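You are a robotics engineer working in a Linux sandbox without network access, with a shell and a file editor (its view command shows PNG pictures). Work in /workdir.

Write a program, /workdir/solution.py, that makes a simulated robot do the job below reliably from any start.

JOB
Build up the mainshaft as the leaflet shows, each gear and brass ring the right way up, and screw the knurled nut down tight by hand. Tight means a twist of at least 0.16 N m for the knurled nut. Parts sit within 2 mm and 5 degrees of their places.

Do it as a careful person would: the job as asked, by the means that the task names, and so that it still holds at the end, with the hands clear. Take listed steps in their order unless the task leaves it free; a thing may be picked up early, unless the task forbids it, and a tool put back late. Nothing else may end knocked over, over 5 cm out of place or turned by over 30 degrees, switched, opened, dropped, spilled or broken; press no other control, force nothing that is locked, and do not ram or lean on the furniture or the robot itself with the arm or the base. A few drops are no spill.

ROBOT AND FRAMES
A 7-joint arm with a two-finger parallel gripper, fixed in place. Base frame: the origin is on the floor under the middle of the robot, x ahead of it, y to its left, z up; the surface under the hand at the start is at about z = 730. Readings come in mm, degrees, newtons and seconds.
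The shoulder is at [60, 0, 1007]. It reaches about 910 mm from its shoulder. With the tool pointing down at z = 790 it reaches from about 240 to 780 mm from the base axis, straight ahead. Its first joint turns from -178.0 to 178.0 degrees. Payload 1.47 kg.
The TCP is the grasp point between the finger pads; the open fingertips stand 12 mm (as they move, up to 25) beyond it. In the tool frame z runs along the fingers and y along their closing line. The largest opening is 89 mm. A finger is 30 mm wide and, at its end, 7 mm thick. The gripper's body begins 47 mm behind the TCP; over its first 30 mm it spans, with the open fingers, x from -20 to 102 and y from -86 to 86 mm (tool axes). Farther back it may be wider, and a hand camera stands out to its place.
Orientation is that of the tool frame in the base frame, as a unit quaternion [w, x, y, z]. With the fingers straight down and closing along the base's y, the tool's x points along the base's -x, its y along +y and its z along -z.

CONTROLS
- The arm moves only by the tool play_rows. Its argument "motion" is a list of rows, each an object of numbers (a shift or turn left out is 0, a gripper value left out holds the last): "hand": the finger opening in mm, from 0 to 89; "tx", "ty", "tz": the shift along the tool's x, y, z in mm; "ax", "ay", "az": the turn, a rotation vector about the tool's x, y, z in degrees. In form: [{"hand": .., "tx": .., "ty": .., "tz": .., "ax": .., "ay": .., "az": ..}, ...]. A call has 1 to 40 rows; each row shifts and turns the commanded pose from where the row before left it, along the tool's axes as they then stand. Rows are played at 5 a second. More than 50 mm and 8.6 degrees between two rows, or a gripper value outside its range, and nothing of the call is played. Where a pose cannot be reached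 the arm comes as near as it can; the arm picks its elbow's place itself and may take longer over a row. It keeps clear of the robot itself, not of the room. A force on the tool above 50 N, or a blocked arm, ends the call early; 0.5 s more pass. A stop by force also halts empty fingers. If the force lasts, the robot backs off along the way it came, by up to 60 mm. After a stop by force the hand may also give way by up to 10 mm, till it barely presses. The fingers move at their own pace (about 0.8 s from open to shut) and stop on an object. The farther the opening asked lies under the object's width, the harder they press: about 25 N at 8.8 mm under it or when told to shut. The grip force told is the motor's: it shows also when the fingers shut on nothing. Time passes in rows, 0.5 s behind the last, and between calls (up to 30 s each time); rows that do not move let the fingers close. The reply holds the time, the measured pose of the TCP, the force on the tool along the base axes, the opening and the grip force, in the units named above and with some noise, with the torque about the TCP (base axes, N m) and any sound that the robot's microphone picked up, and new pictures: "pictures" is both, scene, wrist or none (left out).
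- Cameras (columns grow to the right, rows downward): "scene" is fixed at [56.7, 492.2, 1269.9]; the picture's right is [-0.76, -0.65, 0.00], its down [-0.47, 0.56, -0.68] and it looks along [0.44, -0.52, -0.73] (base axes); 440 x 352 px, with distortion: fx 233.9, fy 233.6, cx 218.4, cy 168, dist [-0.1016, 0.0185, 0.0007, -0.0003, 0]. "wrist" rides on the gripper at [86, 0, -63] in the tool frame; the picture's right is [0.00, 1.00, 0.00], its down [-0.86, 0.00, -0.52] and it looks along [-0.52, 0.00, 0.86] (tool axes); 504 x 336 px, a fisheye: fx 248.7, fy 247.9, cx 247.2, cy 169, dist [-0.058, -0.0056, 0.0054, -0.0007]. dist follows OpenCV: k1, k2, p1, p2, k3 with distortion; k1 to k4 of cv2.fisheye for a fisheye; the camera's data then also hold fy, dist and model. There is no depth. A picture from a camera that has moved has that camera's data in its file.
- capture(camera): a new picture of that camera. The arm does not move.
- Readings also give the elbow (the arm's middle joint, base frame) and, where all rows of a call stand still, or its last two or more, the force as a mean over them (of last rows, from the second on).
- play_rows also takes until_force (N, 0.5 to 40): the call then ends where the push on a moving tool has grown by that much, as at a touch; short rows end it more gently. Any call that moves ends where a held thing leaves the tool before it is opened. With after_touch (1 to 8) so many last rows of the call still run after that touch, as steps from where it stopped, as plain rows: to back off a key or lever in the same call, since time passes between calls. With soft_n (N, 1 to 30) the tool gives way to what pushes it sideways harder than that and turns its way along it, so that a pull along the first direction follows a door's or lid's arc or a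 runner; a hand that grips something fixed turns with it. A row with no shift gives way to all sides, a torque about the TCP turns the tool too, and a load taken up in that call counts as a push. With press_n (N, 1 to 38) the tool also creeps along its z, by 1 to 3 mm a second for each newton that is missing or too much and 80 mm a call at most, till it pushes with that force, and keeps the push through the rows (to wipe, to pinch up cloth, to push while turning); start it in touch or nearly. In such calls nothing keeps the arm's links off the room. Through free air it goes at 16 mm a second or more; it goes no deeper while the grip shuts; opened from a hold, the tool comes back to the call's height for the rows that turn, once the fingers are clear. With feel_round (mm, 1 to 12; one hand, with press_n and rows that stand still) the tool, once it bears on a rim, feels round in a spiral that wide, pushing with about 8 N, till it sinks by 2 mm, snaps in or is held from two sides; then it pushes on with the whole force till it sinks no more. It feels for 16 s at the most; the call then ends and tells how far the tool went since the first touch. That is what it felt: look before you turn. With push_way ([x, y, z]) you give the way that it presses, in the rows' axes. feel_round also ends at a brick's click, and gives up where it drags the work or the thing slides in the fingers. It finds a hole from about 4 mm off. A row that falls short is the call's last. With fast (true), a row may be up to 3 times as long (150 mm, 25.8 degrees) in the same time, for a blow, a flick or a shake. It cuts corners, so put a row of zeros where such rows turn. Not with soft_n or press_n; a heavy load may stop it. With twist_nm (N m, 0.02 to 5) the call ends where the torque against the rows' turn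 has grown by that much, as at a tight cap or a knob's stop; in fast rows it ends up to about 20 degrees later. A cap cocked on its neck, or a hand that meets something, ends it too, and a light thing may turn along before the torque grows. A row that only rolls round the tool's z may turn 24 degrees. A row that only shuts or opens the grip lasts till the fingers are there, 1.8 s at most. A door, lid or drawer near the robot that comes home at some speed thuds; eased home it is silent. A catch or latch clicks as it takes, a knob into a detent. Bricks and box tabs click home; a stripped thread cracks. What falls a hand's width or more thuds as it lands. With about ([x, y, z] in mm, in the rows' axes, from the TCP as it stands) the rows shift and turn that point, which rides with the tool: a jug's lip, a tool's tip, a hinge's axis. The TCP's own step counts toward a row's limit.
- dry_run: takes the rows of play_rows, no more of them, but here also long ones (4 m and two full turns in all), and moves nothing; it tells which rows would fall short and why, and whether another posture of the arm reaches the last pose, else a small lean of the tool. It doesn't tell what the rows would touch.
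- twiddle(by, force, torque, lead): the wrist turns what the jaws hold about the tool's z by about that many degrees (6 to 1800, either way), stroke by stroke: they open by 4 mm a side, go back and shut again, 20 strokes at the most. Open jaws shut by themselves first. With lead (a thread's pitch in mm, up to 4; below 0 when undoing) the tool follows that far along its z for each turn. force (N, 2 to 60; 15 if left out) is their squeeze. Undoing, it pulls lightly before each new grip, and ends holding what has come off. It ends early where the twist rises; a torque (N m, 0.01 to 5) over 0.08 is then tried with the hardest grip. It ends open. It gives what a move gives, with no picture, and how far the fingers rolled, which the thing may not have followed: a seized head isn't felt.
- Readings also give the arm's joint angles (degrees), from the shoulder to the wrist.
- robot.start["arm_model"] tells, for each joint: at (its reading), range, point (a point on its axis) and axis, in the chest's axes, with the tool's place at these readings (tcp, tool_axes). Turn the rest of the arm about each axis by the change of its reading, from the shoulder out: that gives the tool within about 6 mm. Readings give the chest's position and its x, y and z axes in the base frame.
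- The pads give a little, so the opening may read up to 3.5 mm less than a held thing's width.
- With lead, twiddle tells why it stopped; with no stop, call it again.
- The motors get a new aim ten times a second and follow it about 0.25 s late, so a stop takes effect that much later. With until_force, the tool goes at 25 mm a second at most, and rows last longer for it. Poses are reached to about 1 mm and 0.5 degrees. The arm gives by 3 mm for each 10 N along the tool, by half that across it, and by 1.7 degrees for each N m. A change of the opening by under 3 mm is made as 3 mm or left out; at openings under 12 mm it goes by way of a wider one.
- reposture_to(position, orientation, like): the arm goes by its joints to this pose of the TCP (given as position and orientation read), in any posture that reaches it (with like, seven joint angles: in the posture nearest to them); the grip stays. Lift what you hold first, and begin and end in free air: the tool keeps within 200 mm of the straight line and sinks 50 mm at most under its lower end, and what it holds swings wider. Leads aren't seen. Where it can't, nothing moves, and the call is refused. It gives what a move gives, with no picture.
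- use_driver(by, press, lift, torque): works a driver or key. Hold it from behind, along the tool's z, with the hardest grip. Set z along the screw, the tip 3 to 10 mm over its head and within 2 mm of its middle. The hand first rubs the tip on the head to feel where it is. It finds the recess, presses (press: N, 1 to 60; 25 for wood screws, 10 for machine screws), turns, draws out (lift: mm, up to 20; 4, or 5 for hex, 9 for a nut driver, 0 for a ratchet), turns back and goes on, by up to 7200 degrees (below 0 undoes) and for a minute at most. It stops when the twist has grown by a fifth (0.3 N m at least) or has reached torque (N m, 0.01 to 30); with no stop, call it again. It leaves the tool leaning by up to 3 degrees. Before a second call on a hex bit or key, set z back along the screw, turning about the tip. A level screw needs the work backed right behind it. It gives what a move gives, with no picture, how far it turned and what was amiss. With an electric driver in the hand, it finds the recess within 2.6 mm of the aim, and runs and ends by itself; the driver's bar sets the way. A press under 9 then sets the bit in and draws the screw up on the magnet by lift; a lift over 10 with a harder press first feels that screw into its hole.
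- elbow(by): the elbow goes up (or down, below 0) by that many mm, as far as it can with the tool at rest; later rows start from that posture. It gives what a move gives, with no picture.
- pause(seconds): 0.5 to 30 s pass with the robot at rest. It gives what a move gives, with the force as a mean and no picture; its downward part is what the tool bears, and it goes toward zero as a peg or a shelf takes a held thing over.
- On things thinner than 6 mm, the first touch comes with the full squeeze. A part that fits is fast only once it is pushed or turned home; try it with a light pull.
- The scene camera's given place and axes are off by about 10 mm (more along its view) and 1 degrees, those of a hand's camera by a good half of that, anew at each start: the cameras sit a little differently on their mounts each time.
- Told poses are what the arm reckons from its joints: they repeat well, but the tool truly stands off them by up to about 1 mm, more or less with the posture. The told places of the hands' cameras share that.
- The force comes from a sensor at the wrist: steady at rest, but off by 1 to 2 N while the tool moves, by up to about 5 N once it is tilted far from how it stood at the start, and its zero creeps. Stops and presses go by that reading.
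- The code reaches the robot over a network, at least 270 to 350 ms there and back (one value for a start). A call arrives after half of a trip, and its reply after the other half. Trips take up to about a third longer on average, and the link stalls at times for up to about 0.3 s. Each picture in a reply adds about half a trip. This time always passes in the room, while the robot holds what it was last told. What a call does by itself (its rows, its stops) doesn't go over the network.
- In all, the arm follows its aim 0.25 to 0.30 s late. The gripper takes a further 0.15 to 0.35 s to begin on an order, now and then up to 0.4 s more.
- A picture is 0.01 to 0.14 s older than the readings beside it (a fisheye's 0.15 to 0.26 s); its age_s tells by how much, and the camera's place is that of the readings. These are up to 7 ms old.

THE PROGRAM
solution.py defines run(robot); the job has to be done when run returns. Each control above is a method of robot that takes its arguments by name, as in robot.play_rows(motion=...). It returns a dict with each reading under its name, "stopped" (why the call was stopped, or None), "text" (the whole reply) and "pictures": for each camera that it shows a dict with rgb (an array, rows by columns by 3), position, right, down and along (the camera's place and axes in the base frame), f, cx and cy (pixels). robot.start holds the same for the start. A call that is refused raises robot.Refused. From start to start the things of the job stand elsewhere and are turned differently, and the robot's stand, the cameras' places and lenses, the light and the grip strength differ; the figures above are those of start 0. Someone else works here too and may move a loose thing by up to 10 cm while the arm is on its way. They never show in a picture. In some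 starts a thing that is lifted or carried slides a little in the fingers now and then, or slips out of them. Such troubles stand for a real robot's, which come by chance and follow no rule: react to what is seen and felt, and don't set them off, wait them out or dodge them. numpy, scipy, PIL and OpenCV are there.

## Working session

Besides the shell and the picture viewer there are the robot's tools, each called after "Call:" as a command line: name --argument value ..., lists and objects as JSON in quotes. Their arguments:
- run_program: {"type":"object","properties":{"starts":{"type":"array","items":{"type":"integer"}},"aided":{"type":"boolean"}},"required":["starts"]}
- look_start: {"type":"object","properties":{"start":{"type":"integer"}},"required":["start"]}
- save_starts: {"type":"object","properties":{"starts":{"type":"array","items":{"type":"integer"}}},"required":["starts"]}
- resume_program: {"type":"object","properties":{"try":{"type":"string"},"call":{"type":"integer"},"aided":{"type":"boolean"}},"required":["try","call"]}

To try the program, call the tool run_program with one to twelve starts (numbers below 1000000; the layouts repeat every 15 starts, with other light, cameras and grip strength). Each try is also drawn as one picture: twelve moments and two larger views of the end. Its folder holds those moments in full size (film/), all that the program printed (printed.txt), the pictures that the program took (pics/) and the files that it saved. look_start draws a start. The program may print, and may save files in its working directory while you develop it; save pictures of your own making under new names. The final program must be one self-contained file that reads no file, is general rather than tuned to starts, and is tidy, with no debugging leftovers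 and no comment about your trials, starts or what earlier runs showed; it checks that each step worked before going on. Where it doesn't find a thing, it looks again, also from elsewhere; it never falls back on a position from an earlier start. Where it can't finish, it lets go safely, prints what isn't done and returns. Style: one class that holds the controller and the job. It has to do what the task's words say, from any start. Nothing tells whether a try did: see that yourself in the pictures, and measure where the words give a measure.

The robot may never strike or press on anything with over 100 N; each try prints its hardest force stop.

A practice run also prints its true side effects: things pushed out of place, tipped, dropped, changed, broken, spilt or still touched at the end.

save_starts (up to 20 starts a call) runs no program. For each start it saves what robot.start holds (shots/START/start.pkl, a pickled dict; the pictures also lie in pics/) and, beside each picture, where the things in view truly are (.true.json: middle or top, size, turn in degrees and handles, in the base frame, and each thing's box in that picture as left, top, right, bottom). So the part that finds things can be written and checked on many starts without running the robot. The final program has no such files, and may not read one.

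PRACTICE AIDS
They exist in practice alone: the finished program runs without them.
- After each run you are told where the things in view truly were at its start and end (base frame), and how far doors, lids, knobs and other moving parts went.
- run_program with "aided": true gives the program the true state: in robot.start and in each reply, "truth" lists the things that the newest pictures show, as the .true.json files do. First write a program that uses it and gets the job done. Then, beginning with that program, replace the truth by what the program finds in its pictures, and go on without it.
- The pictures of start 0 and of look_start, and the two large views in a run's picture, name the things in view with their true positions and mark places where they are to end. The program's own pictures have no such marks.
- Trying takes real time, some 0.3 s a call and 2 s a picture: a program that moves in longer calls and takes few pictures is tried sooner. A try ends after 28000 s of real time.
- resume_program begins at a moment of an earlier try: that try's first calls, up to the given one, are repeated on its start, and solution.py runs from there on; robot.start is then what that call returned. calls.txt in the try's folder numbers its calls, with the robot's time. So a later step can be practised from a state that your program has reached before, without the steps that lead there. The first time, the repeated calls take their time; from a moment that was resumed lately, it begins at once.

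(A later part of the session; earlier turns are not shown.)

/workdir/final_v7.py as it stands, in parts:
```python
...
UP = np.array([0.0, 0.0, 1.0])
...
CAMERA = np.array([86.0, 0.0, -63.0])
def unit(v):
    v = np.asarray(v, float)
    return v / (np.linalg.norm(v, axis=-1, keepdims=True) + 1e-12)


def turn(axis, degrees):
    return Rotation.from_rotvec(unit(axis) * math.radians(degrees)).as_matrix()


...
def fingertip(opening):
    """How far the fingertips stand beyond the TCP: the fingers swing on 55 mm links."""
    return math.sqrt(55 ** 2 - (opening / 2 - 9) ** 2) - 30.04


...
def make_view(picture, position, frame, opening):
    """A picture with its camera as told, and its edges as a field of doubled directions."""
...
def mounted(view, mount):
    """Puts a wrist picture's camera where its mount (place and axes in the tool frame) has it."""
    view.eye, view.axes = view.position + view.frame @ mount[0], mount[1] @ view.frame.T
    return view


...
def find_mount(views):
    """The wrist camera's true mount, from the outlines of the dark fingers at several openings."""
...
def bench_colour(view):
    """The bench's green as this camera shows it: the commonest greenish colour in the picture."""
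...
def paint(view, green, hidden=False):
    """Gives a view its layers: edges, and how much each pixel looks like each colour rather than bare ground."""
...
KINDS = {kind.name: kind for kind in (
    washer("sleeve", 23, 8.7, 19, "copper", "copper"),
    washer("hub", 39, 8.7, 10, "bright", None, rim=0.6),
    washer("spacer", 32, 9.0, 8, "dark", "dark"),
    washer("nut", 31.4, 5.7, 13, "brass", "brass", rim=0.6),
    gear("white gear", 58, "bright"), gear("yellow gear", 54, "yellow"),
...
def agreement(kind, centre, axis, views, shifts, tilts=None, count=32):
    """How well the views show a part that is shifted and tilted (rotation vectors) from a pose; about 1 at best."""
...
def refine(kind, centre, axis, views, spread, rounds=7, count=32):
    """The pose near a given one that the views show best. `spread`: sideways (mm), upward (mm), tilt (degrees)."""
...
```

```bash
cd /workdir && sed -n 1160,1545p solution.py; cat mk.py; ls src
```

```text
                return self.still_holding()
            self.set_hand(max(grip.opening, grip.kind.width + 7))
        self.missed.append(frame)
        self.shift(45 * grip.away, 12)
        return False

    def still_holding(self):
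        """Whether a part is in the hand; if it has just gone, notes where."""
        if self.held is not None and not self.gripping(self.held.width):
            print(f"The {self.held.kind.name} slipped out of the fingers.")
            self.held = None
            self.sightings.append(self.position)
        return self.held is not None

    def fetch(self, step):
        """Finds the step's part and takes it in the hand, with a grip that suits its seat."""
        searches, self.missed = 0, []
        for _ in range(30):
            any_side = step.kind is not RING or searches > 0 and self.candidate(step) is None
            thing = self.candidate(step, any_side)
            if thing is None:
                searches += 1
                if searches > 3:
                    break
                if searches > 1:
                    self.make_room(step)
                self.search(searches)
                continue
            found = self.approach(step, thing.centre, any_side, 155 + 25 * searches)
            if found and not self.pick(*found):
                self.look_round(found[0].centre)
            elif found:
                if self.well_held(step):
                    return
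                self.put_down(step)
        raise RuntimeError(f"no {step.kind.name} could be found and picked up")

    def make_room(self, step):
        """Lays aside the part that is likeliest to hide the step's part or to hem it in."""
        gaps = [(np.linalg.norm((thing.centre - place)[:2]), thing) for place in self.sightings
                for thing in self.things if thing.kind is not step.kind and thing.score > 0.75]
        gap, thing = min(gaps, key=lambda entry: entry[0], default=(math.inf, None))
        if gap < 70:
            other = next(other for other in LEAFLET if other.kind is thing.kind)
            found = self.approach(other, thing.centre, True)
            if found and self.pick(*found):
                self.put_down(other)

    def search(self, effort):
        """Looks the whole bench over again, more closely after the first time."""
        self.ruled_out = []
        views = self.sweep(*(WIDE_SWEEP if effort == 1 else CLOSE_SWEEP))
        self.take_stock([self.painted(view) for view in views], self.shaft, 650)

    def lean(self):
        """How far the hand leans when the held part is level."""
        return math.degrees(math.atan2(-self.held.axis[0], -self.held.axis[2]))

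    def well_held(self, step):
        """Whether the held part is the right way up, at a lean with which the hand can take it to its seat."""
        return (self.held.kind is step.kind and step.side in (0, self.held.side)
                and step.leans[0] - 2.5 < self.lean() < step.leans[-1] + 2.5)

    def put_down(self, step):
        """Lays the held part on a free place of a board: level, or tipped past its edge if it has to turn over."""
        held, solids = self.held, self.obstacles()[len(self.boards):]
        lean = 50 if step.side == -held.side and self.lean() < -47 else np.clip(self.lean(), -60, 45)
        spots = np.concatenate([board.centre + board.half[2] * UP + np.mgrid[-80:81:20, -80:81:20, 0:1].reshape(3, -1).T
                                @ board.frame.T for board in self.boards])
        space = np.min([distance(solid, spots + 5 * UP) for solid in solids], 0)
        spots = spots[np.argsort(np.abs([radius(spot) - 470 for spot in spots]) / 10 - np.minimum(space, 80))[:6]]
        upright = abs((hand_frame(0, lean) @ held.axis)[2])
        rest = held.kind.height / 2 * upright + held.kind.width / 2 * math.sqrt(max(1 - upright ** 2, 0))
        frames = np.array([hand_frame(yaw, lean) for yaw in range(0, 360, 20)] * len(spots))
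        places = np.repeat(spots, 18, 0) + rest * UP - frames @ held.centre
        gap = clearance(solids, places, frames, hand_points(held.kind.width + 14))
        room = self.postures(places, frames)[1]
        merit = np.minimum(gap, 25) + np.minimum(room, 25) - 500 * (room < 4)
        pose = self.best_pose(places + 40 * UP, frames, merit, 5)
        if pose is None:
            raise RuntimeError(f"there is no place to lay the {held.kind.name} down")
        self.travel(*pose)
        if self.still_holding() and not self.shift(-32 * UP, 4, until_force=4):
            self.shift(-16 * UP, 1, until_force=3)
        centre = self.position + self.frame @ held.centre
        self.set_hand(held.kind.width + 14)
        self.held = None
        self.shift(60 * UP, 12)
        if step is LEAFLET[len(self.done)]:
            self.sightings.append(centre)
        self.look_round(centre)

    def look_round(self, spot):
        """Takes stock of what lies about a place."""
        view = self.look(np.r_[spot[:2], BOARD], 260)
        if view is not None:
            self.take_stock([self.painted(view)], spot, 220)

    # ------------------------------------------------------------ putting on

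    def foot(self):
        """The middle of the held part's underside."""
        return self.position + self.frame @ (self.held.centre - self.held.axis * self.held.kind.height / 2)

    def go_over_shaft(self, height, lean, point):
        """Takes a point of the tool over the shaft's end, with the hand turned so that it can go down to a height."""
        sides = np.array([*range(-130, -40, 10), *range(50, 140, 10)])
        frames = np.array([hand_frame(bearing(self.shaft) + side, lean) for side in sides])
        lowered = self.shaft + height * UP - frames @ point
        gap = clearance(self.obstacles(shaft=False), lowered, frames, hand_points(self.opening))
        room = self.postures(lowered, frames)[1]
        merit = -np.abs(np.abs(sides) - 90) / 3 - 5 * (sides < 0) + np.minimum(room, 25) - 500 * (gap < 5)
        pose = self.best_pose(lowered + (SHAFT_TOP + 45 - height) * UP, frames, merit, 5)
        return pose is not None and self.travel(*pose)

    def carry_to_shaft(self, step):
        """Brings the held part level over the shaft's end; tells whether it is there and still well held."""
        for _ in range(3):
            lean = self.lean()
            if not self.go_over_shaft(step.seat, lean, self.held.centre - self.held.axis * step.kind.height / 2):
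                return False
            self.shift(self.shaft + (SHAFT_TOP + 18) * UP - self.foot(), 10, rest=2, pictures="wrist")
            if self.still_holding() and step.kind is not RING:
                self.follow_slide()
            if not self.still_holding() or not self.well_held(step):
                return False
            if lean == self.lean():
                break
        return True

    def follow_slide(self):
        """Looks how far the held part has slid or turned in the fingers."""
        held, views = self.held, [paint(self.photo(), self.green)]
        centre, up = self.position + self.frame @ held.centre, self.frame @ held.axis
        drops, turns = np.mgrid[-2:12.1:1, -30:31:6].reshape(2, -1)
        scores = agreement(held.kind, centre, up * held.side, views, np.outer(-drops, up),
                           np.outer(np.radians(turns), self.frame[:, 1]))
        best = (scores - np.abs(drops) / 200 - np.abs(turns) / 300).argmax()
        fit = refine(held.kind, centre - drops[best] * up, turn(self.frame[:, 1], turns[best]) @ up * held.side,
                     views, (1, 1, 3))
        across = np.cross(centre - views[0].eye, self.frame[:, 1])
        slide = (fit.centre - centre) @ across / (up @ across)
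        axis = unit(fit.axis @ self.frame * [1, 0, 1]) * held.side
        if fit.score > 0.8 and abs(slide) > 1.5:
            held.centre = held.centre + slide * held.axis
        if fit.score > 0.8 and axis @ held.axis < math.cos(math.radians(7)):
            held.axis = axis

    def lower(self, height, step, force, over=None):
        """Takes the held part's underside to a height, straight or to a given line; tells whether it met something."""
        line = self.position if over is None else over
        return bool(self.move_to(np.r_[line[:2], self.position[2] + height - self.foot()[2]], step, until_force=force))

    def feel_for_middle(self):
        """Where the tool has the held part's wide bore centred, from touching the shaft on its four sides."""
        slack, middle = self.held.kind.bore - SHAFT_RADIUS, self.position
        across = unit(self.frame[:, 1] * [1, 1, 0])
        for way in (np.cross(across, UP), across):
            ends = []
            for side in (way, -way):
                if not self.move_to(middle + (slack - 2.5) * side, 4, until_force=4):
                    self.move_to(middle + (slack + 5) * side, 0.7, until_force=3)
                ends.append(self.position)
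            middle = middle + ((ends[0] + ends[1]) / 2 - middle) @ way * way
            self.move_to(middle, 4)
        self.felt_shaft(self.foot() + middle - self.position)
        return middle

    def feel_in(self, width, force=8):
        """Feels round with the held part for the way on down."""
        self.play([], rest=3, feel_round=width, **self.pressing(force))

    def seat(self, step):
        """Threads the held part on the shaft and lowers it till it bears; tells whether that is at or near its seat."""
        clear = min(SHOULDER_TOP - 6, max(SHOULDER_TOP - step.kind.height, step.seat + step.gate + 3))
        over = self.position + self.shaft - self.foot()
        self.lower(SHAFT_TOP + 4, 4, 6, over)
        for _ in range(3):
            met = self.still_holding() and self.foot()[2] > clear and self.lower(clear, 1.5, 6)
            if not met or not self.still_holding():
                break
            self.feel_in(4)
            if self.bears(step):
                return True
        over = over if step.kind is RING else None
        for attempt in range(4):
            if step.gate and step.kind is not RING and self.still_holding():
                self.lower(clear, 5, 15)
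                over = self.feel_for_middle()
            for above, pace, force in ((step.gate + 6, 5, 6), (-5, 1, 5), (-5, 1, 7)):
                if not self.still_holding():
                    return False
                height = step.seat + above
                if self.foot()[2] > height and self.lower(height, pace, force, over) and self.bears(step):
                    return True
            if not self.still_holding() or self.foot()[2] < step.seat - 3:
                return False
            if attempt or not step.gate:
                self.feel_in(2)
                if self.still_holding() and self.foot()[2] < step.seat + 8:
                    return True
        return False

    def bears(self, step):
        """Whether the held part has come to a stop where it should: a ring is let go a little above its seat."""
        return self.still_holding() and -3 < self.foot()[2] - step.seat < (8 if step.kind is RING else 2)

    def press_home(self, step, lean=None):
        """Feels with the fingertips how high the step's part stands above its place, and rubs it in if it
        stands proud. Returns the height that is left, which is below zero where the part is missing.
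        With a lean given, the hand is already round the shaft."""
        opening = 36 if step.kind is RING else np.clip(step.kind.width - 11, 20.5, 37)
        top = step.seat + (13.7 if step.side > 0 and step.kind is not RING else step.kind.height)
        in_place, lean = (False, 35 * (top < 850)) if lean is None else (True, lean)
        tip = np.array([15 - np.interp(lean, (0, 12), (15, 0)), 0, fingertip(opening)])
        if in_place:
            self.move_to(self.shaft + (top + 9) * UP - self.frame @ tip, 4, until_force=5)
        elif not self.go_over_shaft(top, lean, tip):
            return -99
        self.set_hand(opening)
        over = self.shaft + top * UP - self.frame @ tip
        for size in (3.2, 7, 0):
            if not self.move_to(over + 7 * UP, 3, until_force=4):
                self.move_to(over - 5 * UP, 0.8, until_force=3)
            proud, middle = self.position[2] - over[2], self.position
            doubtful = proud > 2.2 or step.kind is RING and step.side < 0 and size == 3.2
            if not doubtful or not size or proud > step.gate + 4:
                break
            radii = np.interp(np.arange(32), (0, 4, 27, 31), (0.5, 1.5, min(size, opening / 2 - SHAFT_RADIUS - 1), 0))
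            spiral = [(middle + turn(UP, 45 * k) @ [reach, 0, 0], self.frame) for k, reach in enumerate(radii)]
            self.play(spiral, 2, **self.pressing(3))
            self.move_to(over + (proud + 5) * UP, 4)
        self.shift(6 * UP, 4, opening=opening + 12)
        self.rise()
        return proud

    def start_nut(self, step):
        """Sets the nut on the thread and turns it till a light pull no longer lifts it."""
        for _ in range(5):
            self.roll(min(-45 - self.reply["joint angles"][6], 0))
            if self.still_holding() and not self.lower(SHAFT_TOP + 4, 4, 5, self.position + self.shaft - self.foot()):
                self.lower(step.seat, 0.8, 3)
            if not self.still_holding():
                break
            self.feel_in(4, 6)
            self.roll(200, self.held.centre, press_n=4)
            if self.shift(5 * UP, 0.8, until_force=4) and self.still_holding():
                self.set_hand(step.kind.width + 12)
                self.held.centre = self.held.centre * [0, 0, 1]
                self.shift((self.shaft - self.foot()) * [1, 1, 0], 2)
                return True
            if not self.still_holding():
                break
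        return False

    def try_twist(self, step):
        """Twists the nut on with the hardest grip, and returns the most that it bears at rest.
        The pads catch and slip on the knurl, so the twist is read at many places."""
        self.roll(min(110 - self.reply["joint angles"][6], 0))
        zero, twists = self.reply["moment"][2], []
        self.set_hand(step.kind.width - 15)
        for _ in range(14):
            self.roll(3)
            twists.append(self.reply["moment"][2] - zero)
        self.set_hand(step.kind.width + 16)
        return float(np.mean(sorted(twists)[-2:]))

    def screw_down(self, step):
        """Runs the nut down its thread and tightens it; tells whether it was started."""
        if not self.start_nut(step):
            return False
        for _ in range(8):
            left = self.foot()[2] - step.seat
            turns = np.clip(left / NUT_PITCH + 0.5, 1.5, 2.5)
            if turns * NUT_PITCH > left + 1:
                self.shift((turns * NUT_PITCH - left - 0.5) * UP, 2)
            stopped = self.note(self.robot.twiddle(by=360 * turns, force=20, torque=TIGHT + 0.07, lead=NUT_PITCH))
            if stopped or self.foot()[2] < step.seat + 2:
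                self.twist = max(self.twist, self.try_twist(step))
                if self.twist > TIGHT + 0.02:
                    break
        return True

    def may_sit(self, step, fit):
        """Whether a part on the shaft may be at its seat or just above it, as far as the pictures tell."""
        centred = np.linalg.norm((fit.centre - self.shaft)[:2]) < 4.5 or step.kind is not RING
        return fit.score < 0.7 or centred and fit.centre[2] < step.seat + step.gate + step.kind.height + 4

    def put_on(self, step):
        """Takes the held part to its seat, and sees to it if it hangs on the shaft; tells whether it sits.
        If not, it lies on the bench again."""
        for attempt in range(6):
            where = self.shaft
            if self.held is not None:
                placed = self.carry_to_shaft(step) and (self.screw_down if step.kind is NUT else self.seat)(step)
                if not placed and self.still_holding():
                    self.take_back(step)
                    return False
                where = self.position
                if self.let_go(step, placed):
                    return True
            fit = self.find_threaded(step) if np.linalg.norm((where - self.shaft)[:2]) < 70 else None
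            if fit and step.kind is not NUT and self.may_sit(step, fit):
                proud = self.press_home(step)
                if -1.5 < proud < (2.2 if attempt < 3 else 4) and fit.score > 0.55:
                    return True
                fit = self.find_threaded(step) if proud > -1.5 else fit
            if fit is None or fit.score < 0.7:
                self.look_round(where)
                return False
            grip = self.choose_grip(fit, step)
            taken = grip is not None and self.travel(*grip.hover, opening=grip.opening) and self.pick(fit, grip)
            if taken and not self.well_held(step):
                self.put_down(step)
                return False
        raise RuntimeError(f"the {step.kind.name} hangs on the shaft")

    def let_go(self, step, placed):
        """Opens the hand and takes it up off the shaft; tells whether a placed part was felt to be on its seat."""
        felt = placed and (step.kind is NUT or step.kind is not RING and self.foot()[2] < step.seat + 2)
        lean = self.lean() if placed else None
        if felt and step.kind is not NUT:
            self.felt_shaft(self.foot())
        self.set_hand(step.kind.width + 14)
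        self.held = None
        if placed and not felt:
            return -1.5 < self.press_home(step, lean) < 2.2
        self.rise()
        return felt

    def take_back(self, step):
        """Takes a part that would not go on back to a board, and checks that the stand is where it was."""
        if self.on_shaft(self.foot()):
            self.lower(SHAFT_TOP + 40, 5, 25)
        if self.still_holding():
            self.put_down(step)
        view = self.look(self.plate.centre, 400)
        plates = find_slabs([self.painted(view)], self.shaft, 250, "blue", PLATE, (9000, 26000)) if view else []
        if plates and np.linalg.norm(plates[0].centre - self.plate.centre) > 12:
            self.plate, self.shaft = plates[0], plates[0].centre * [1, 1, 0]
            self.find_shaft()

    def has_gone(self, step):
        """Whether a part that was put on has come off again: it is neither seen nor felt at its seat."""
        return self.find_threaded(step).score < 0.7 and -9 < self.press_home(step) < -1.5

    def build(self):
        """Puts on the parts in the leaflet's order. One that is taken off again may take the last one along."""
        failures = [0] * len(LEAFLET)
        while len(self.done) < len(LEAFLET):
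            number, step = len(self.done), LEAFLET[len(self.done)]
            if failures[number] > 5:
                raise RuntimeError(f"the {step.kind.name} could not be seated")
            self.fetch(step)
            if self.put_on(step):
                self.done.append(step)
                self.sightings = []
                continue
            failures[number] += 1
            if self.done and self.has_gone(self.done[-1]):
                print(f"The {self.done.pop().kind.name} came off the shaft again.")

    def withdraw(self):
        """Lays down what the hand still holds, and takes the hand clear of the work."""
        if self.still_holding():
            self.take_back(LEAFLET[len(self.done)])
        self.rise(140)

    def work(self):
        """Does the job, and says what is left undone."""
        for stages in ((self.survey, self.find_shaft, self.build), (self.withdraw,)):
            try:
                for stage in stages:
                    stage()
            except (RuntimeError, ValueError, self.robot.Refused) as trouble:
                print("Stopped:", trouble)
        if len(self.done) < len(LEAFLET):
            print("Not put on:", ", ".join(step.kind.name for step in LEAFLET[len(self.done):]))
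        elif self.twist < TIGHT:
            print(f"The nut is not tight: it was twisted with {self.twist:.2f} N m only.")
        else:
            print(f"The mainshaft is built up, and the nut bears a twist of {self.twist:.2f} N m.")


def run(robot):
    MainshaftBuilder(robot).work()
import sys
r=lambda f:open('/workdir/'+f).read()
s=''.join(r(f'src/{f}.py') for f in ('a_head','b_arm','c_cam','d_see'))+r('src/f_job.py').replace('#MOVE\n',r('src/e_move.py')+'\n')
s+=r('dev.py').replace('#EXTRA\n',r(sys.argv[1])) if len(sys.argv)>1 else r('src/z_run.py')
compile(s,'s','exec'); open('/workdir/solution.py','w').write(s)
a_head.py
b_arm.py
c_cam.py
d_see.py
e_move.py
f_job.py
z_run.py
```

```bash
cd /workdir && python3 - <<'E'
import glob,cv2,numpy as np,os,json
ims=[]
for n in (182,208,230,252,274,295,597,621):
    im=cv2.imread(f'runs/052_start5013/pics/{n:03d}_wrist.png')
    im=(255*(im/255.)**0.6).astype(np.uint8)
    c=cv2.resize(im[150:330,160:360],None,fx=2.4,fy=2.4,interpolation=cv2.INTER_CUBIC)
    cv2.putText(c,str(n),(3,20),0,0.7,(0,255,255),2); ims.append(c)
cv2.imwrite('v/m.png',np.vstack([np.hstack(ims[:4]),np.hstack(ims[4:])]))
E
cat runs/052_start5013/pics/208_wrist.json; sed -n 165,215p runs/052_start5013/calls.txt; sed -n 1,22p solution.py; sed -n 180,345p solution.py; cat dev.py; ls *.py
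```

```text
{"position": [524.4, 181.7, 947.3], "right": [-0.8293, -0.5589, 0.002], "down": [-0.2191, 0.3283, 0.9188], "along": [-0.5142, 0.7615, -0.3947], "f": 248.7, "cx": 247.2, "cy": 169.0, "fy": 247.9, "dist": [-0.058, -0.0056, 0.0054, -0.0007], "model": "fisheye", "age_s": 0.232}165 464.0 s play_rows
166 465.4 s elbow
167 468.4 s play_rows
168 470.3 s play_rows
169 472.4 s play_rows
170 476.3 s play_rows
171 478.7 s play_rows
172 481.7 s play_rows
173 483.3 s play_rows
174 485.4 s play_rows
175 489.3 s play_rows
176 493.1 s play_rows
177 497.5 s play_rows
178 501.6 s play_rows
179 505.8 s play_rows
180 510.6 s play_rows
181 513.2 s play_rows
182 515.5 s play_rows
183 517.2 s play_rows
184 519.0 s play_rows
185 520.6 s play_rows
186 522.5 s play_rows
187 525.6 s play_rows
188 527.5 s play_rows
189 529.7 s play_rows
190 533.5 s play_rows
191 536.2 s play_rows
192 539.1 s play_rows
193 540.8 s play_rows
194 542.9 s play_rows
195 546.7 s play_rows
196 550.5 s play_rows
197 554.9 s play_rows
198 558.9 s play_rows
199 563.0 s play_rows
200 568.3 s play_rows
201 571.2 s play_rows
202 573.5 s play_rows
203 574.9 s play_rows
204 576.8 s play_rows
205 578.6 s play_rows
206 580.5 s play_rows
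207 583.6 s play_rows
208 585.4 s play_rows
209 587.6 s play_rows
210 591.5 s play_rows
211 593.9 s play_rows
212 597.2 s play_rows
213 599.1 s play_rows
214 601.2 s play_rows
215 605.0 s play_rows
"""Builds up a gearbox mainshaft: finds the parts with the wrist camera, threads them on by feel, tightens the nut.

Lengths are in mm, angles in degrees, and places in the base frame unless said otherwise.
"""
import itertools
import math
from types import SimpleNamespace as Record

import cv2
import numpy as np
from scipy import ndimage
from scipy.optimize import least_squares
from scipy.spatial.transform import Rotation

UP = np.array([0.0, 0.0, 1.0])
SHOULDER = np.array([60.0, 0.0, 1007.0])
TABLE = 730.0
BOARD, PLATE, POST = 739.0, 746.0, 8.0
SHAFT_TOP, SHOULDER_TOP, SHAFT_RADIUS = 901.0, 888.0, 8.6
CAMERA = np.array([86.0, 0.0, -63.0])


# ---------------------------------------------------------------- pictures

def sample(image, pixels):
    """Bilinear samples of an image at an array of pixels of any shape."""
    flat = pixels.reshape(-1, 2).astype(np.float32)
    grid = np.concatenate([flat, np.zeros((-len(flat) % 1024, 2), np.float32)]).reshape(-1, 1024, 2)
    values = cv2.remap(image, grid, None, cv2.INTER_LINEAR)
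    return values.reshape(-1, *image.shape[2:])[:len(flat)].reshape(pixels.shape[:-1] + image.shape[2:])


def make_view(picture, position, frame, opening):
    """A picture with its camera as told, and its edges as a field of doubled directions."""
    rgb = cv2.GaussianBlur(picture["rgb"].astype(np.float32), (0, 0), 0.7)
    dx, dy = (cv2.Sobel(np.log(rgb + 25), cv2.CV_32F, *order) / 8 for order in ((1, 0), (0, 1)))
    size = np.sqrt((dx * dx + dy * dy).sum(2, keepdims=True)) + 1e-6
    edges = np.dstack([(dx * dx - dy * dy).sum(2), 2 * (dx * dy).sum(2)]) / size / (size + 0.15)
    eye, axes = np.array(picture["position"], float), unit([picture[k] for k in ("right", "down", "along")])
    return Record(rgb=rgb, edges=edges, eye=eye, axes=axes, told=(frame.T @ (eye - position), axes @ frame),
                  focal=np.array([picture["f"], picture["fy"]]), middle=np.array([picture["cx"], picture["cy"]]),
                  dist=picture["dist"], fisheye=picture["model"] == "fisheye",
                  position=position, frame=frame, opening=opening)


def mounted(view, mount):
    """Puts a wrist picture's camera where its mount (place and axes in the tool frame) has it."""
    view.eye, view.axes = view.position + view.frame @ mount[0], mount[1] @ view.frame.T
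    return view


def finger_edges(view):
    """Points on the fingers' outlines, their pixels, and the outward directions in the picture."""
    lines = (((12, 0, 0.9), (-12, 0, 0.9), (0, 0, 1), 10), ((-15, 0, -4), (-15, 0, -26), (-1, -1, 0), 10),
             ((15.15, 6.9, -2), (15.15, 6.9, -10), (0, 1, 0), 6), ((15.15, 3, 0), (15.15, 5.5, 0), (1, 0, 1), 3),
             ((7.1, 12, -9), (7.1, 13, -9), (1, 0, 1), 2), ((7.1, 13.9, -11), (7.1, 13.9, -17), (0, 1, 0), 4))
    origin = [0.5, view.opening / 2, fingertip(view.opening) - 2.6]
    table = np.concatenate([np.stack([np.linspace(a, b, n) + origin,
                                      np.tile(unit(np.subtract(b, a)), (n, 1)), np.tile(unit(out), (n, 1))], 1)
                            for a, b, out, n in lines])
    points, along, out = (np.r_[table, table * [1, -1, 1]] @ view.frame.T).transpose(1, 0, 2)
    points = points + view.position
    pixels = project(view, points)
    normals = unit(project(view, points + 0.3 * along) - pixels)[:, ::-1] * [1, -1]
    sides = np.sign(((project(view, points + 0.3 * out) - pixels) * normals).sum(1, keepdims=True))
    return points, pixels, normals * sides


def find_mount(views):
    """The wrist camera's true mount, from the outlines of the dark fingers at several openings."""
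    place = np.mean([view.told[0] for view in views], 0)
    axes = Rotation.from_matrix([view.told[1] for view in views]).mean().as_matrix()
    greys = [view.rgb.mean(2) for view in views]

    def mount(change):
        return place + change[:3], axes @ turn(change[3:], np.linalg.norm(change[3:]))

    shifts, contrast = np.mgrid[-19.5:20:1.5, -19.5:20:1.5, -19.5:20:1.5].reshape(3, -1).T, 0
    for view, grey in zip(views, greys):
        points, _, normals = finger_edges(mounted(view, (place, axes)))
        pixels = project(view, points - (shifts @ view.frame.T)[:, None])
        outside, inside = sample(grey, pixels + 2 * normals), sample(grey, pixels - 2 * normals)
        contrast = contrast + np.clip((outside - inside) / (outside + inside + 20), -0.4, 0.4).mean(1)
    change = np.r_[shifts[contrast.argmax()], 0, 0, 0]
    for reach in (4, 3, 2, 1.5):
        steps, found = np.arange(-reach - 0.5, reach + 0.51, 0.5), []
        for view, grey in zip(views, greys):
            points, pixels, normals = finger_edges(mounted(view, mount(change)))
            line = sample(grey, pixels[:, None] + normals[:, None] * steps[:, None])
            rise = np.where(line[:, :-2] < 0.5 * line[:, 2:] + 60, line[:, 2:] - line[:, :-2], 0)
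            peak = np.clip((rise * np.exp(-0.5 * (steps[1:-1] / reach) ** 2)).argmax(1), 1, rise.shape[1] - 2)
            a, b, c = (rise[np.arange(len(rise)), peak + k] for k in (-1, 0, 1))
            off = steps[peak + 1] + 0.5 * np.clip(0.5 * (a - c) / np.minimum(a - 2 * b + c, -1e-3), -1, 1)
            found.append((points, pixels + normals * off[:, None], normals * np.clip((b - 8) / 15, 0, 1)[:, None]))

        def misfit(trial):
            return np.concatenate([((project(mounted(view, mount(trial)), points) - pixels) * normals).sum(1)
                                   for view, (points, pixels, normals) in zip(views, found)] + [trial[3:] * 0.2])

        change = least_squares(misfit, change, loss="cauchy", f_scale=0.3).x
    return mount(change)


def cover(view, points, margin):
    """Mask of the picture's part that is hidden by the hull of some points."""
    mask, ahead = np.zeros(view.rgb.shape[:2], np.uint8), points[(points - view.eye) @ view.axes[2] > 0]
    if len(ahead):
        hull = cv2.convexHull(np.clip(project(view, ahead), -2000, 2000).astype(np.int32))
        cv2.polylines(cv2.fillConvexPoly(mask, hull, 1), [hull], True, 1, 2 * margin)
    return mask > 0


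def open_sight(view):
    """Mask of what a picture shows of the room: not the fingers, nor the fisheye's black corners."""
    rows, columns = np.indices(view.rgb.shape[:2])
    mask = (np.minimum(rows, rows[::-1]) > 1) & (np.minimum(columns, columns[:, ::-1]) > 1)
    if view.fisheye:
        mask &= np.hypot(columns - view.middle[0], rows - view.middle[1]) < 0.97 * view.focal[0]
        finger = [(x, y, z) for x in (-15, 15) for y, z in ((0, 1), (7, 1), (0, -45), (7, -45))]
        finger += [(x, 14, z) for x in (-7, 7) for z in (-9, -45)]
        link = [(x, y, z) for x in (-15, 15) for y, z in ((0, -30), (16, -27), (0, -65), (45, -58))]
        for piece in (finger, link):
            for side in (-1, 1):
                local = (np.array(piece) + [0, view.opening / 2, fingertip(view.opening)]) * [1, side, 1]
                mask &= ~cover(view, view.position + local @ view.frame.T, 3)
    return mask


# ---------------------------------------------------------------- colours

# Ranges of log(red/green), log(green/blue) and log(brightness), each counted from the bench's green.
COLOURS = {
    "bench": ((-0.035, 0.035), (-0.04, 0.04), (-0.55, 0.6)),
    "wood": ((0.26, 0.35), (0.14, 0.27), (-0.45, 0.6)),
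    "copper": ((0.43, 1.3), (0.17, 0.9), (-2.0, 0.6)),
    "brass": ((0.25, 0.52), (0.42, 1.8), (-1.4, 0.9)),
    "bright": ((0.09, 0.18), (-0.14, -0.02), (-0.55, 1.2)),
    "steel": ((0.07, 0.22), (-0.15, 0.03), (-1.8, 0.3)),
    "dark": ((-0.06, 0.22), (-0.25, 0.02), (-3.0, -0.6)),
    "yellow": ((0.23, 0.34), (0.45, 1.8), (-0.4, 0.9)),
    "red": ((0.42, 1.5), (-0.16, 0.05), (-1.0, 0.6)),
    "orange": ((0.5, 1.3), (0.15, 1.0), (-0.3, 0.9)),
    "blue": ((-0.8, -0.08), (-0.8, -0.2), (-1.2, 0.6)),
}
LAYERS = ["cosine", "sine", "sight", "ground", *COLOURS]


def log_colour(rgb):
    logs = np.log(rgb + 6)
    return np.stack([logs[..., 0] - logs[..., 1], logs[..., 1] - logs[..., 2], logs.mean(-1)], -1)


def bench_colour(view):
    """The bench's green as this camera shows it: the commonest greenish colour in the picture."""
    colours = log_colour(view.rgb[open_sight(view)])
    colours = colours[colours[:, 2] > 3.6]
    counts = np.histogram2d(*colours[:, :2].T, bins=60, range=((-0.4, 0.2), (-0.2, 0.4)))[0]
    a, b = np.mgrid[-0.395:0.2:0.01, -0.195:0.4:0.01]
    counts = ndimage.gaussian_filter(counts, 1.5) * np.exp(-((a + 0.12) / 0.09) ** 2 - ((b - 0.12) / 0.12) ** 2)
    peak = a.flat[counts.argmax()], b.flat[counts.argmax()]
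    return np.median(colours[np.linalg.norm(colours[:, :2] - peak, axis=1) < 0.04], 0)


def paint(view, green, hidden=False):
    """Gives a view its layers: edges, and how much each pixel looks like each colour rather than bare ground."""
    colours, like = (log_colour(view.rgb) - green).astype(np.float32), {}
    for name, ranges in COLOURS.items():
        low, high = np.array(ranges, np.float32).T
        like[name] = 1 / (1 + (((colours - np.clip(colours, low, high)) / [0.04, 0.05, 0.15]) ** 2).sum(2))
    share = np.clip(colours[..., 0], 0, 0.3)
    border = ((colours[..., 0] - share) / 0.05) ** 2 + ((colours[..., 1] - 0.65 * share) / 0.06) ** 2
    border += (np.minimum(colours[..., 2] + 0.5, 0) / 0.2) ** 2
    ground = np.maximum.reduce([like["bench"], like["wood"], 1 / (1 + border)])
    glare = np.clip((view.rgb.max(2) - 235) / 15, 0, 1) * (1 - ground)
    layers = [view.edges[..., 0], view.edges[..., 1], np.ones_like(ground), np.maximum(ground, like["blue"]),
              like["bench"], like["wood"]]
    layers += [np.maximum(like[name], 0.6 * glare) - 0.7 * ground for name in LAYERS[6:]]
    view.layers = (np.array(layers) * (open_sight(view) & ~np.asarray(hidden)) * 10000).astype(np.int16)
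    return view


def read_layers(view, points, layers):
    """Values of a view's layers at base-frame points; `layers` holds a layer's number for each point."""
    rows, columns = view.layers.shape[1:]
    pixels = np.clip(project(view, points), 0, [columns - 1, rows - 1])
    pixels[..., 1] += rows * np.asarray(layers)
    return sample(view.layers.reshape(-1, columns), pixels) / 10000


import pickle, time, traceback, os
_LOG=open('log.txt','w'); _T0=time.time(); _PICS=[]
def say(*a): print(*[np.round(x,2).tolist() if isinstance(x,(np.ndarray,float,np.floating)) else x for x in a],file=_LOG,flush=True)
import io,base64,zlib
_ST={}; RESUME=None
class P(pickle.Pickler):
    def persistent_id(s,o):
        if isinstance(o,Record):
            for k,v in KINDS.items():
                if v is o: return k
            for k,v in enumerate(LEAFLET):
                if v is o: return k
class U(pickle.Unpickler):
    def persistent_load(s,k): return LEAFLET[k] if isinstance(k,int) else KINDS[k]
class Dev(MainshaftBuilder):
    calls=0; truth=None
    def note(s,r):
        st=super().note(r); s.calls+=1; s.force=np.array(r['contact_force'])
        s.j3=max(getattr(s,'j3',0),abs(r['joint angles'][2])); s.gf=max(getattr(s,'gf',0),r['grasp_force'])
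        if r.get('truth'): s.truth=r['truth']
        if 'leant' in r['text'] or 'blocked' in r['text'] or 'sound' in r['text'] and 'crack' in r['text']: say('ARM',s.calls-1)
        L=[l for l in r['text'].split('\n') if l.split(':')[0] not in ('mean force','t','position','orientation','contact_force','moment','grip_width','grasp_force','joint angles','elbow','chest position','chest axes') and not l.startswith('joints allow')]
        import sys
        f=sys._getframe(1); names=[]
        while f and len(names)<3:
            if f.f_code.co_name not in ('play','note','w','<lambda>','move_to','shift','lower'): names.append(f.f_code.co_name)
            f=f.f_back
        h=getattr(s,'held',None)
        say('   .',s.calls-1,'/'.join(names[:2]),r['t'],'foot' if h else 'p',(s.foot()-s.shaft) if h else s.position,'F',s.force,'M',r['moment'],'w',s.opening,r['grasp_force'],'j3',r['joint angles'][2],' | '.join(L).replace('the force on the tool changed by as much as was asked','FORCE').replace("; the commanded pose now lies on the row's line, as far along as the tool got",'').replace('; the commanded pose is now the measured one','')[:300])
        return st
    def photo(s):
        v=super().photo(); _PICS.append(dict(tag=f'c{s.calls-1}',p=s.position,R=s.frame,w=s.opening,pic=s.reply['pictures']['wrist'],q=s.reply['joint angles'],truth=s.reply.get('truth'),held=s.held and (s.held.kind.name,s.held.centre,s.held.axis),step=len(s.done),by=__import__('sys')._getframe(1).f_code.co_name,shaft=s.shaft)); return v
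    def survey(s):
        super().survey(); say('survey',s.shaft,len(s.leaflet),[(t.kind.name,t.centre.round().tolist(),round(float(t.score),2)) for t in s.things])
    def find_shaft(s):
        super().find_shaft(); say('shaft',s.shaft)
    def fetch(s,step):
        say('== STEP',len(s.done),step.kind.name,'real',round(time.time()-_T0),'cpu',round(time.process_time())); s.save(f's{len(s.done)}'); return super().fetch(step)
    def save(s,tag):
        if tag not in _ST:
            b=io.BytesIO(); P(b).dump({k:v for k,v in vars(s).items() if k not in('robot','reply','truth')}); _ST[tag]=(s.calls-1,b.getvalue())
    def put_on(s,step):
        s.save(f'h{len(s.done)}'); return super().put_on(step)
    def approach(s,step,spot,*a):
        r=super().approach(step,spot,*a)
        say('approach',spot,*((r[0].centre,r[0].axis,'lean',math.degrees(math.acos(min(1,abs(r[1].hover[1][:,2]@r[0].axis)))),) if r else ('FAILED',len(s.ruled_out)))); return r
#EXTRA
def exp(d): d.build()
#EXP
def run(robot):
    if RESUME:
        d=Dev.__new__(Dev); d.robot=robot; vars(d).update(U(io.BytesIO(zlib.decompress(base64.b64decode(RESUME)))).load()); d.calls-=1; d.missed=[]; d.sightings=[]; d.walls=getattr(d,'walls',[]); d.note(robot.start)
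    else: d=Dev(robot)
    try: exp(d) if RESUME else d.work()
    finally:
        pickle.dump(dict(pics=_PICS,mount=d.mount,green=d.green,boards=d.boards,plate=d.plate,leaflet=d.leaflet,states=_ST),open('log.pkl','wb'))
        print('done',len(d.done),'twist',round(d.twist,2),'j3',d.j3,'grip',d.gf,'real',round(time.time()-_T0),'cpu',round(time.process_time()))
c1.py
c2.py
cal.py
dev.py
dv.py
dv2.py
e1.py
e10.py
e11.py
e12.py
e2.py
e3.py
e4.py
e5.py
e6.py
e7.py
e8.py
e9.py
ed.py
endm.py
exp1.py
exp2.py
exp3.py
extra.py
extra_s.py
extra_v.py
final_v5.py
final_v6.py
final_v7.py
geo.py
lib0.py
mk.py
mke.py
mkr.py
mont.py
pm.py
solution.py
stress.py
t1.py
t10.py
t11.py
t12.py
t13.py
t14.py
t15.py
t16.py
t17.py
t18.py
t19.py
t2.py
t20.py
t21.py
t22.py
t23.py
t24.py
t25.py
t26.py
t27.py
t28.py
t29.py
t3.py
t30.py
t31.py
t32.py
t33.py
t34.py
t35.py
t36.py
t4.py
t5.py
t6.py
t7.py
t7r.py
t8.py
t8r.py
t9.py
tr.py
x1.py
```

View /workdir/v/m.png

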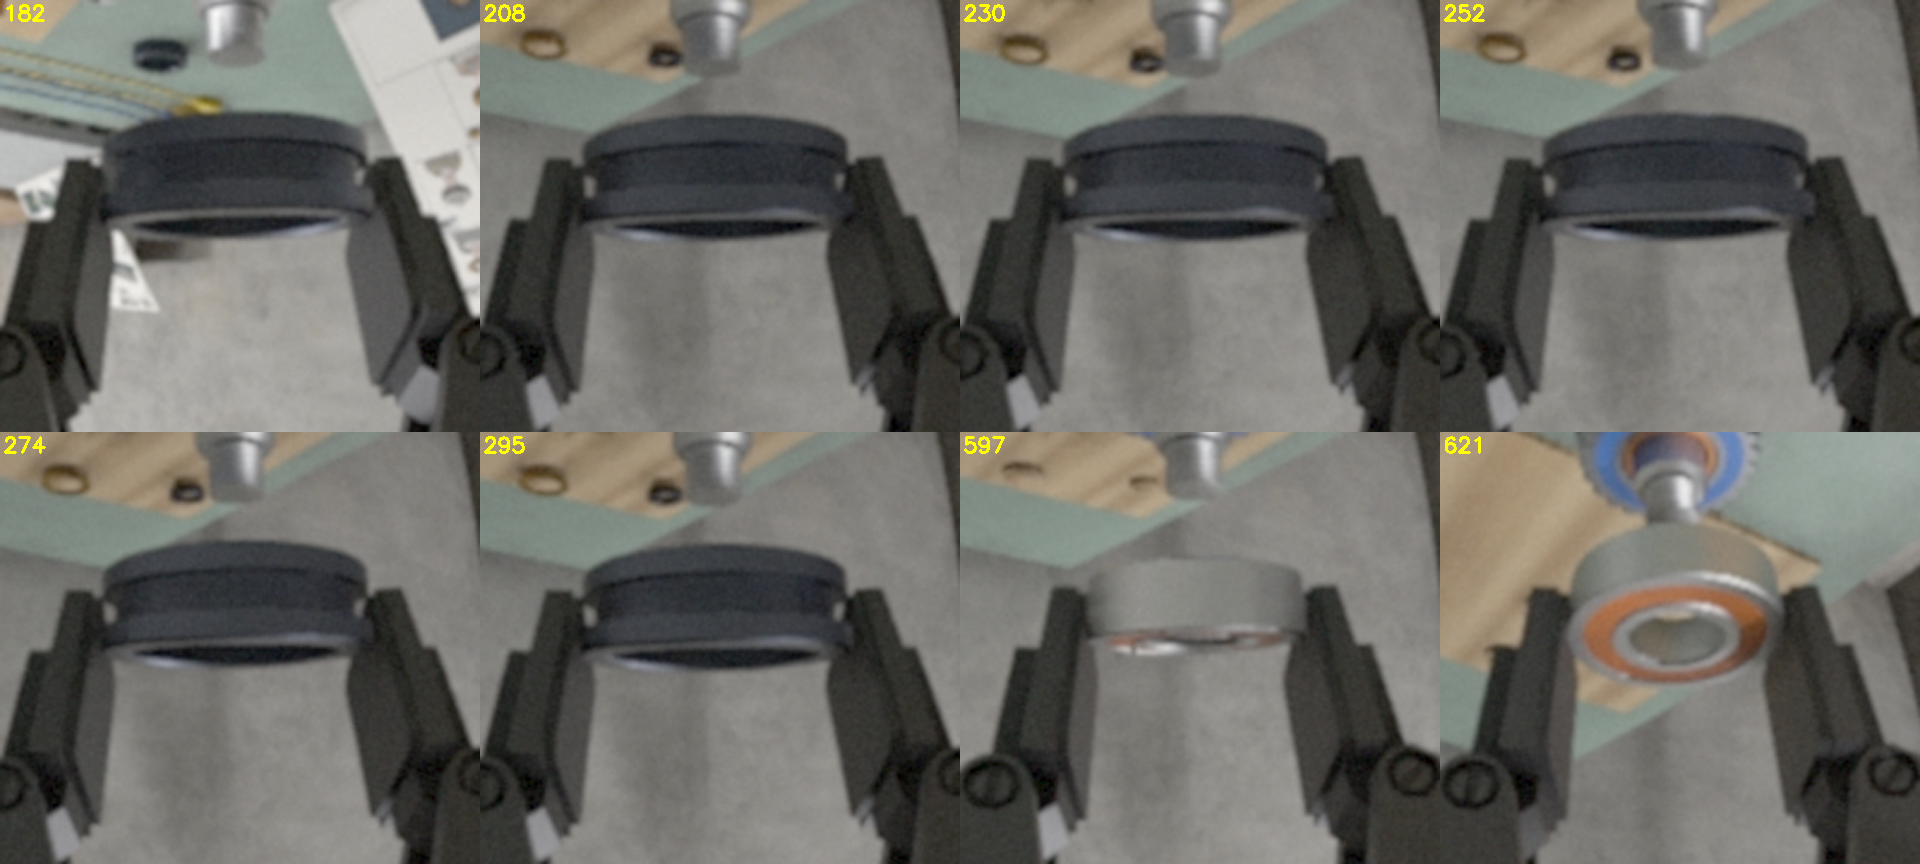

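```bash
cd /workdir && cat extra.py; echo ----; cat extra_v.py; echo ----; grep -l follow_slide t*.py e*.py; ls runs/*/log.pkl | wc -l; ls runs/*/log.pkl | sed 's/_start.*//' | sort | uniq -c; cat start0/pics/000_wrist.json; ls -la --time-style=full-iso runs/05[0-2]*/printed.txt | awk '{print $7,$9}' | sed -n '1p;12p;13p;24p;25p;36p'
```

```text
    def tr(s,c,name=None):
        T=sorted([t for t in s.truth or [] if 'size' in t and t['name']!='mainshaft' and (not name or name.split()[0] in t['name'])],key=lambda t:np.linalg.norm(np.array(t['centre'])-c))[:1]
        return [((np.array(t['centre'])-c).round(1).tolist(),t['tilt']) for t in T if np.linalg.norm(np.array(t['centre'])-c)<25]
    def follow_slide(s):
        h=s.held; c0,l0=h.centre,s.lean(); t=s.tr(s.position+s.frame@h.centre,h.kind.name); r=super().follow_slide()
        if l0!=s.lean() or np.linalg.norm(c0-h.centre)>0 or t and (np.linalg.norm(t[0][0])>2 or t[0][1]%180 not in (0,1,2,178,179)): say('SLIDE',h.centre-c0,s.lean()-l0,'true',t)
        return r
    def still_holding(s):
        h=s.held; r=super().still_holding()
        if h and not r: say('LOST',s.position,s.opening)
        return r
    def pick(s,p,g):
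        r=super().pick(p,g)
        if not r: say('PICK FAILED')
        return r
    def travel(s,*a,**k):
        c=s.calls; r=super().travel(*a,**k)
        if not r: say('TRAVEL FAILED',c)
        return r
    def search(s,e):
        say('SEARCH',e); super().search(e)
    def feel_in(s,*a):
        super().feel_in(*a); say('FEEL',s.held and s.foot()-s.shaft)
    def feel_for_middle(s):
        p=s.position-s.foot()+s.shaft; m=super().feel_for_middle(); fw=unit(np.cross(s.frame[:,1],UP)); say('probed',(np.array([fw,np.cross(UP,fw)])@((p-m)*[1,1,0])).round(1)); return m
    def press_home(s,st,lean=None):
        r=super().press_home(st,lean); ip=lean is not None; say('top' if -1<r<1.6 and ip else 'TOP',round(r,1),s.tr(s.shaft+(st.seat+st.kind.height/2)*UP,st.kind.name) if not ip else ''); return r
    def find_threaded(s,st):
        r=super().find_threaded(st); c=s.shaft+(st.seat+st.kind.height/2)*UP; say('THREADED',*((r.score,r.centre-c,r.axis) if r else ()),s.tr(c,st.kind.name)); return r

    def put_down(s,step):
        say('PUTDOWN',s.lean(),s.held.side); super().put_down(step)
    def try_twist(s,step):
        r=super().try_twist(step); say('twist',r,s.foot()[2]); return r
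    def seat(s,step):
        r=super().seat(step)
        say('at',round(s.foot()[2]-step.seat,1)) if r else say('SEAT FAILED')
        return r
----
    def tr(s,c,name=None):
        T=sorted([t for t in s.truth or [] if 'size' in t and t['name']!='mainshaft' and (not name or name.split()[0] in t['name'])],key=lambda t:np.linalg.norm(np.array(t['centre'])-c))[:1]
        return [((np.array(t['centre'])-c).round(1).tolist(),t['tilt']) for t in T if np.linalg.norm(np.array(t['centre'])-c)<25]
    def follow_slide(s):
        h=s.held; c0,l0=h.centre,s.lean(); t=s.tr(s.position+s.frame@h.centre,h.kind.name); r=super().follow_slide()
        if l0!=s.lean() or np.linalg.norm(c0-h.centre)>0 or t and (np.linalg.norm(t[0][0])>2 or t[0][1]%180 not in (0,1,2,178,179)): say('SLIDE',h.centre-c0,s.lean()-l0,'true',t)
        return r
    def still_holding(s):
        h=s.held; r=super().still_holding()
        if h and not r: say('LOST',s.position,s.opening)
        return r
    def pick(s,p,g):
        r=super().pick(p,g)
        if not r: say('PICK FAILED')
        return r
    def travel(s,*a,**k):
        c=s.calls; r=super().travel(*a,**k)
        if not r: say('TRAVEL FAILED',c)
        return r
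    def search(s,e):
        say('SEARCH',e); super().search(e)
    def feel_in(s,*a):
        super().feel_in(*a); say('FEEL',s.held and s.foot()-s.shaft)
    def feel_for_middle(s):
        p=s.position-s.foot()+s.shaft; m=super().feel_for_middle(); fw=unit(np.cross(s.frame[:,1],UP)); say('probed',(np.array([fw,np.cross(UP,fw)])@((p-m)*[1,1,0])).round(1)); return m
    def press_home(s,st,lean=None):
        r=super().press_home(st,lean); ip=lean is not None; say('top' if -1<r<1.6 and ip else 'TOP',round(r,1),s.tr(s.shaft+(st.seat+st.kind.height/2)*UP,st.kind.name) if not ip else ''); return r
    def find_threaded(s,st):
        r=super().find_threaded(st); c=s.shaft+(st.seat+st.kind.height/2)*UP; say('THREADED',*((r.score,r.centre-c,r.axis) if r else ()),s.tr(c,st.kind.name)); return r

    def put_down(s,step):
        say('PUTDOWN',s.lean(),s.held.side); super().put_down(step)
    def try_twist(s,step):
        r=super().try_twist(step); say('twist',r,s.foot()[2]); return r
    def seat(s,step):
        r=super().seat(step)
        say('at',round(s.foot()[2]-step.seat,1)) if r else say('SEAT FAILED')
        return r
    def build(s): s.find_threaded(LEAFLET[0]); s.done=list(LEAFLET); s.twist=1
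----
t23.py
extra.py
extra_s.py
extra_v.py
92
      8 runs/008
      7 runs/009
      5 runs/010
      2 runs/011
      2 runs/012
      2 runs/015
      2 runs/019
      2 runs/024
      2 runs/025
      6 runs/026
      4 runs/027
      4 runs/028
      4 runs/029
      4 runs/031
      1 runs/032
      1 runs/033
      1 runs/034
      1 runs/035
      8 runs/036
      1 runs/037
      8 runs/038
      1 runs/045
      1 runs/046
      1 runs/047
      1 runs/048
      1 runs/049
     12 runs/050
{"position": [313.9, 315.2, 1127.8], "right": [0.0004, 1.0, -0.0005], "down": [0.8555, -0.0001, 0.5178], "along": [0.5178, -0.0006, -0.8555], "f": 248.7, "cx": 247.2, "cy": 169.0, "fy": 247.9, "dist": [-0.058, -0.0056, 0.0054, -0.0007], "model": "fisheye", "age_s": 0.216}15:17:53.778520903 runs/050_start3000/printed.txt
15:17:49.478520746 runs/050_start3011/printed.txt
16:05:28.992476721 runs/051_start4002/printed.txt
16:06:53.132234085 runs/051_start4013/printed.txt
16:43:40.238709002 runs/052_start5004/printed.txt
16:42:51.342707215 runs/052_start5015/printed.txt
```

```bash
cd /workdir && cat > t40.py <<'E'
import glob,json,cv2,numpy as np,math
from final_v7 import *
D='runs/052_start5013/pics/'
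AX=unit([[0,1,0],[-0.857,0,-0.515],[-0.515,0,0.857]])
def load(n,opening):
    p=json.load(open(f'{D}{n:03d}_wrist.json')); p['rgb']=cv2.imread(f'{D}{n:03d}_wrist.png')[...,::-1]
    A=unit([p[k] for k in('right','down','along')]); R=Rotation.from_matrix(A.T@AX).as_matrix()
    return make_view(p,np.array(p['position'])-R@CAMERA,R,opening)
vs=[load(n,o) for n,o in zip((3,4,6,8,11,14,15,17,18),(89,89,62,36,14,89,62,36,14))]
import matplotlib
mount=find_mount(vs); green=bench_colour(vs[0]); print(mount[0],green)
for n,name,grip in [(k,'collar',1.5) for k in (182,208,230,252,274,295)]+[(597,'bearing',1.8),(621,'bearing',1.8)]:
    kind=KINDS[name]; v=paint(mounted(load(n,kind.width-1),mount),green); R=v.frame
    lean=math.degrees(math.acos(-R[2,2])); behind=np.interp(lean,(0,12,30,39,60),(15,5,2.5,2.2,-2))
    low=v.position+R@[15,0,fingertip(kind.width)]
    centre=low-UP*(grip-kind.height/2)-behind*np.cross(UP,R[:,1]); up=UP
    drops, turns = np.mgrid[-2:12.1:1, -30:31:6].reshape(2, -1)
    sc=agreement(kind,centre,up,[v],np.outer(-drops,up),np.outer(np.radians(turns),R[:,1]))
    b=(sc-np.abs(drops)/200-np.abs(turns)/300).argmax()
    fit=refine(kind,centre-drops[b]*up,turn(R[:,1],turns[b])@up,[v],(1,1,3))
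    base=refine(kind,centre,up,[v],(1,1,0))
    a=unit(fit.axis@R*[1,0,1])
    print(n,'lean',round(lean,1),'best',drops[b],turns[b],round(sc[b],2),'fit',round(fit.score,2),'fitlean',round(math.degrees(math.atan2(-a[0],-a[2])),1),(fit.centre-centre).round(1),'level',round(base.score,2),(base.centre-centre).round(1))
E
sed -i '/import matplotlib/d' t40.py; python3 t40.py
```

```text
[ 89.69910173  -6.51689908 -64.29158939] [-0.1330502   0.08992505  4.682541  ]
182 lean 35.5 best 3.0 6.0 1.22 fit 1.18 fitlean 42.7 [-0.8 -1.3 -2.5] level 1.2 [ 4.5 -5.6 -2. ]
208 lean 35.8 best 0.0 0.0 1.19 fit 1.33 fitlean 37.8 [-1.1  1.  -0.3] level 1.19 [-3.7  4.6 -1.3]
230 lean 35.1 best 2.0 6.0 1.2 fit 1.25 fitlean 42.6 [-0.9  1.3 -2. ] level 1.21 [-3.1  4.  -0.7]
252 lean 35.0 best 0.0 0.0 1.16 fit 1.32 fitlean 37.7 [-1.4  0.7 -0.5] level 1.18 [-3.4  4.5 -1.2]
274 lean 35.1 best 4.0 12.0 1.25 fit 1.23 fitlean 42.9 [-1.2  2.  -3.4] level 1.18 [-3.4  3.6 -2.2]
295 lean 35.0 best 0.0 0.0 1.17 fit 1.3 fitlean 37.6 [-2.   1.9 -1. ] level 1.18 [-4.   6.  -2.1]
597 lean 35.1 best 2.0 6.0 0.78 fit 1.0 fitlean 45.4 [ 0.4  0.7 -1.9] level 0.78 [-0.5  2.6  0.6]
621 lean 11.9 best 1.0 0.0 0.81 fit 0.83 fitlean 10.8 [-2.   2.  -2.5] level 0.83 [-0.4 -0.6 -1. ]
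```

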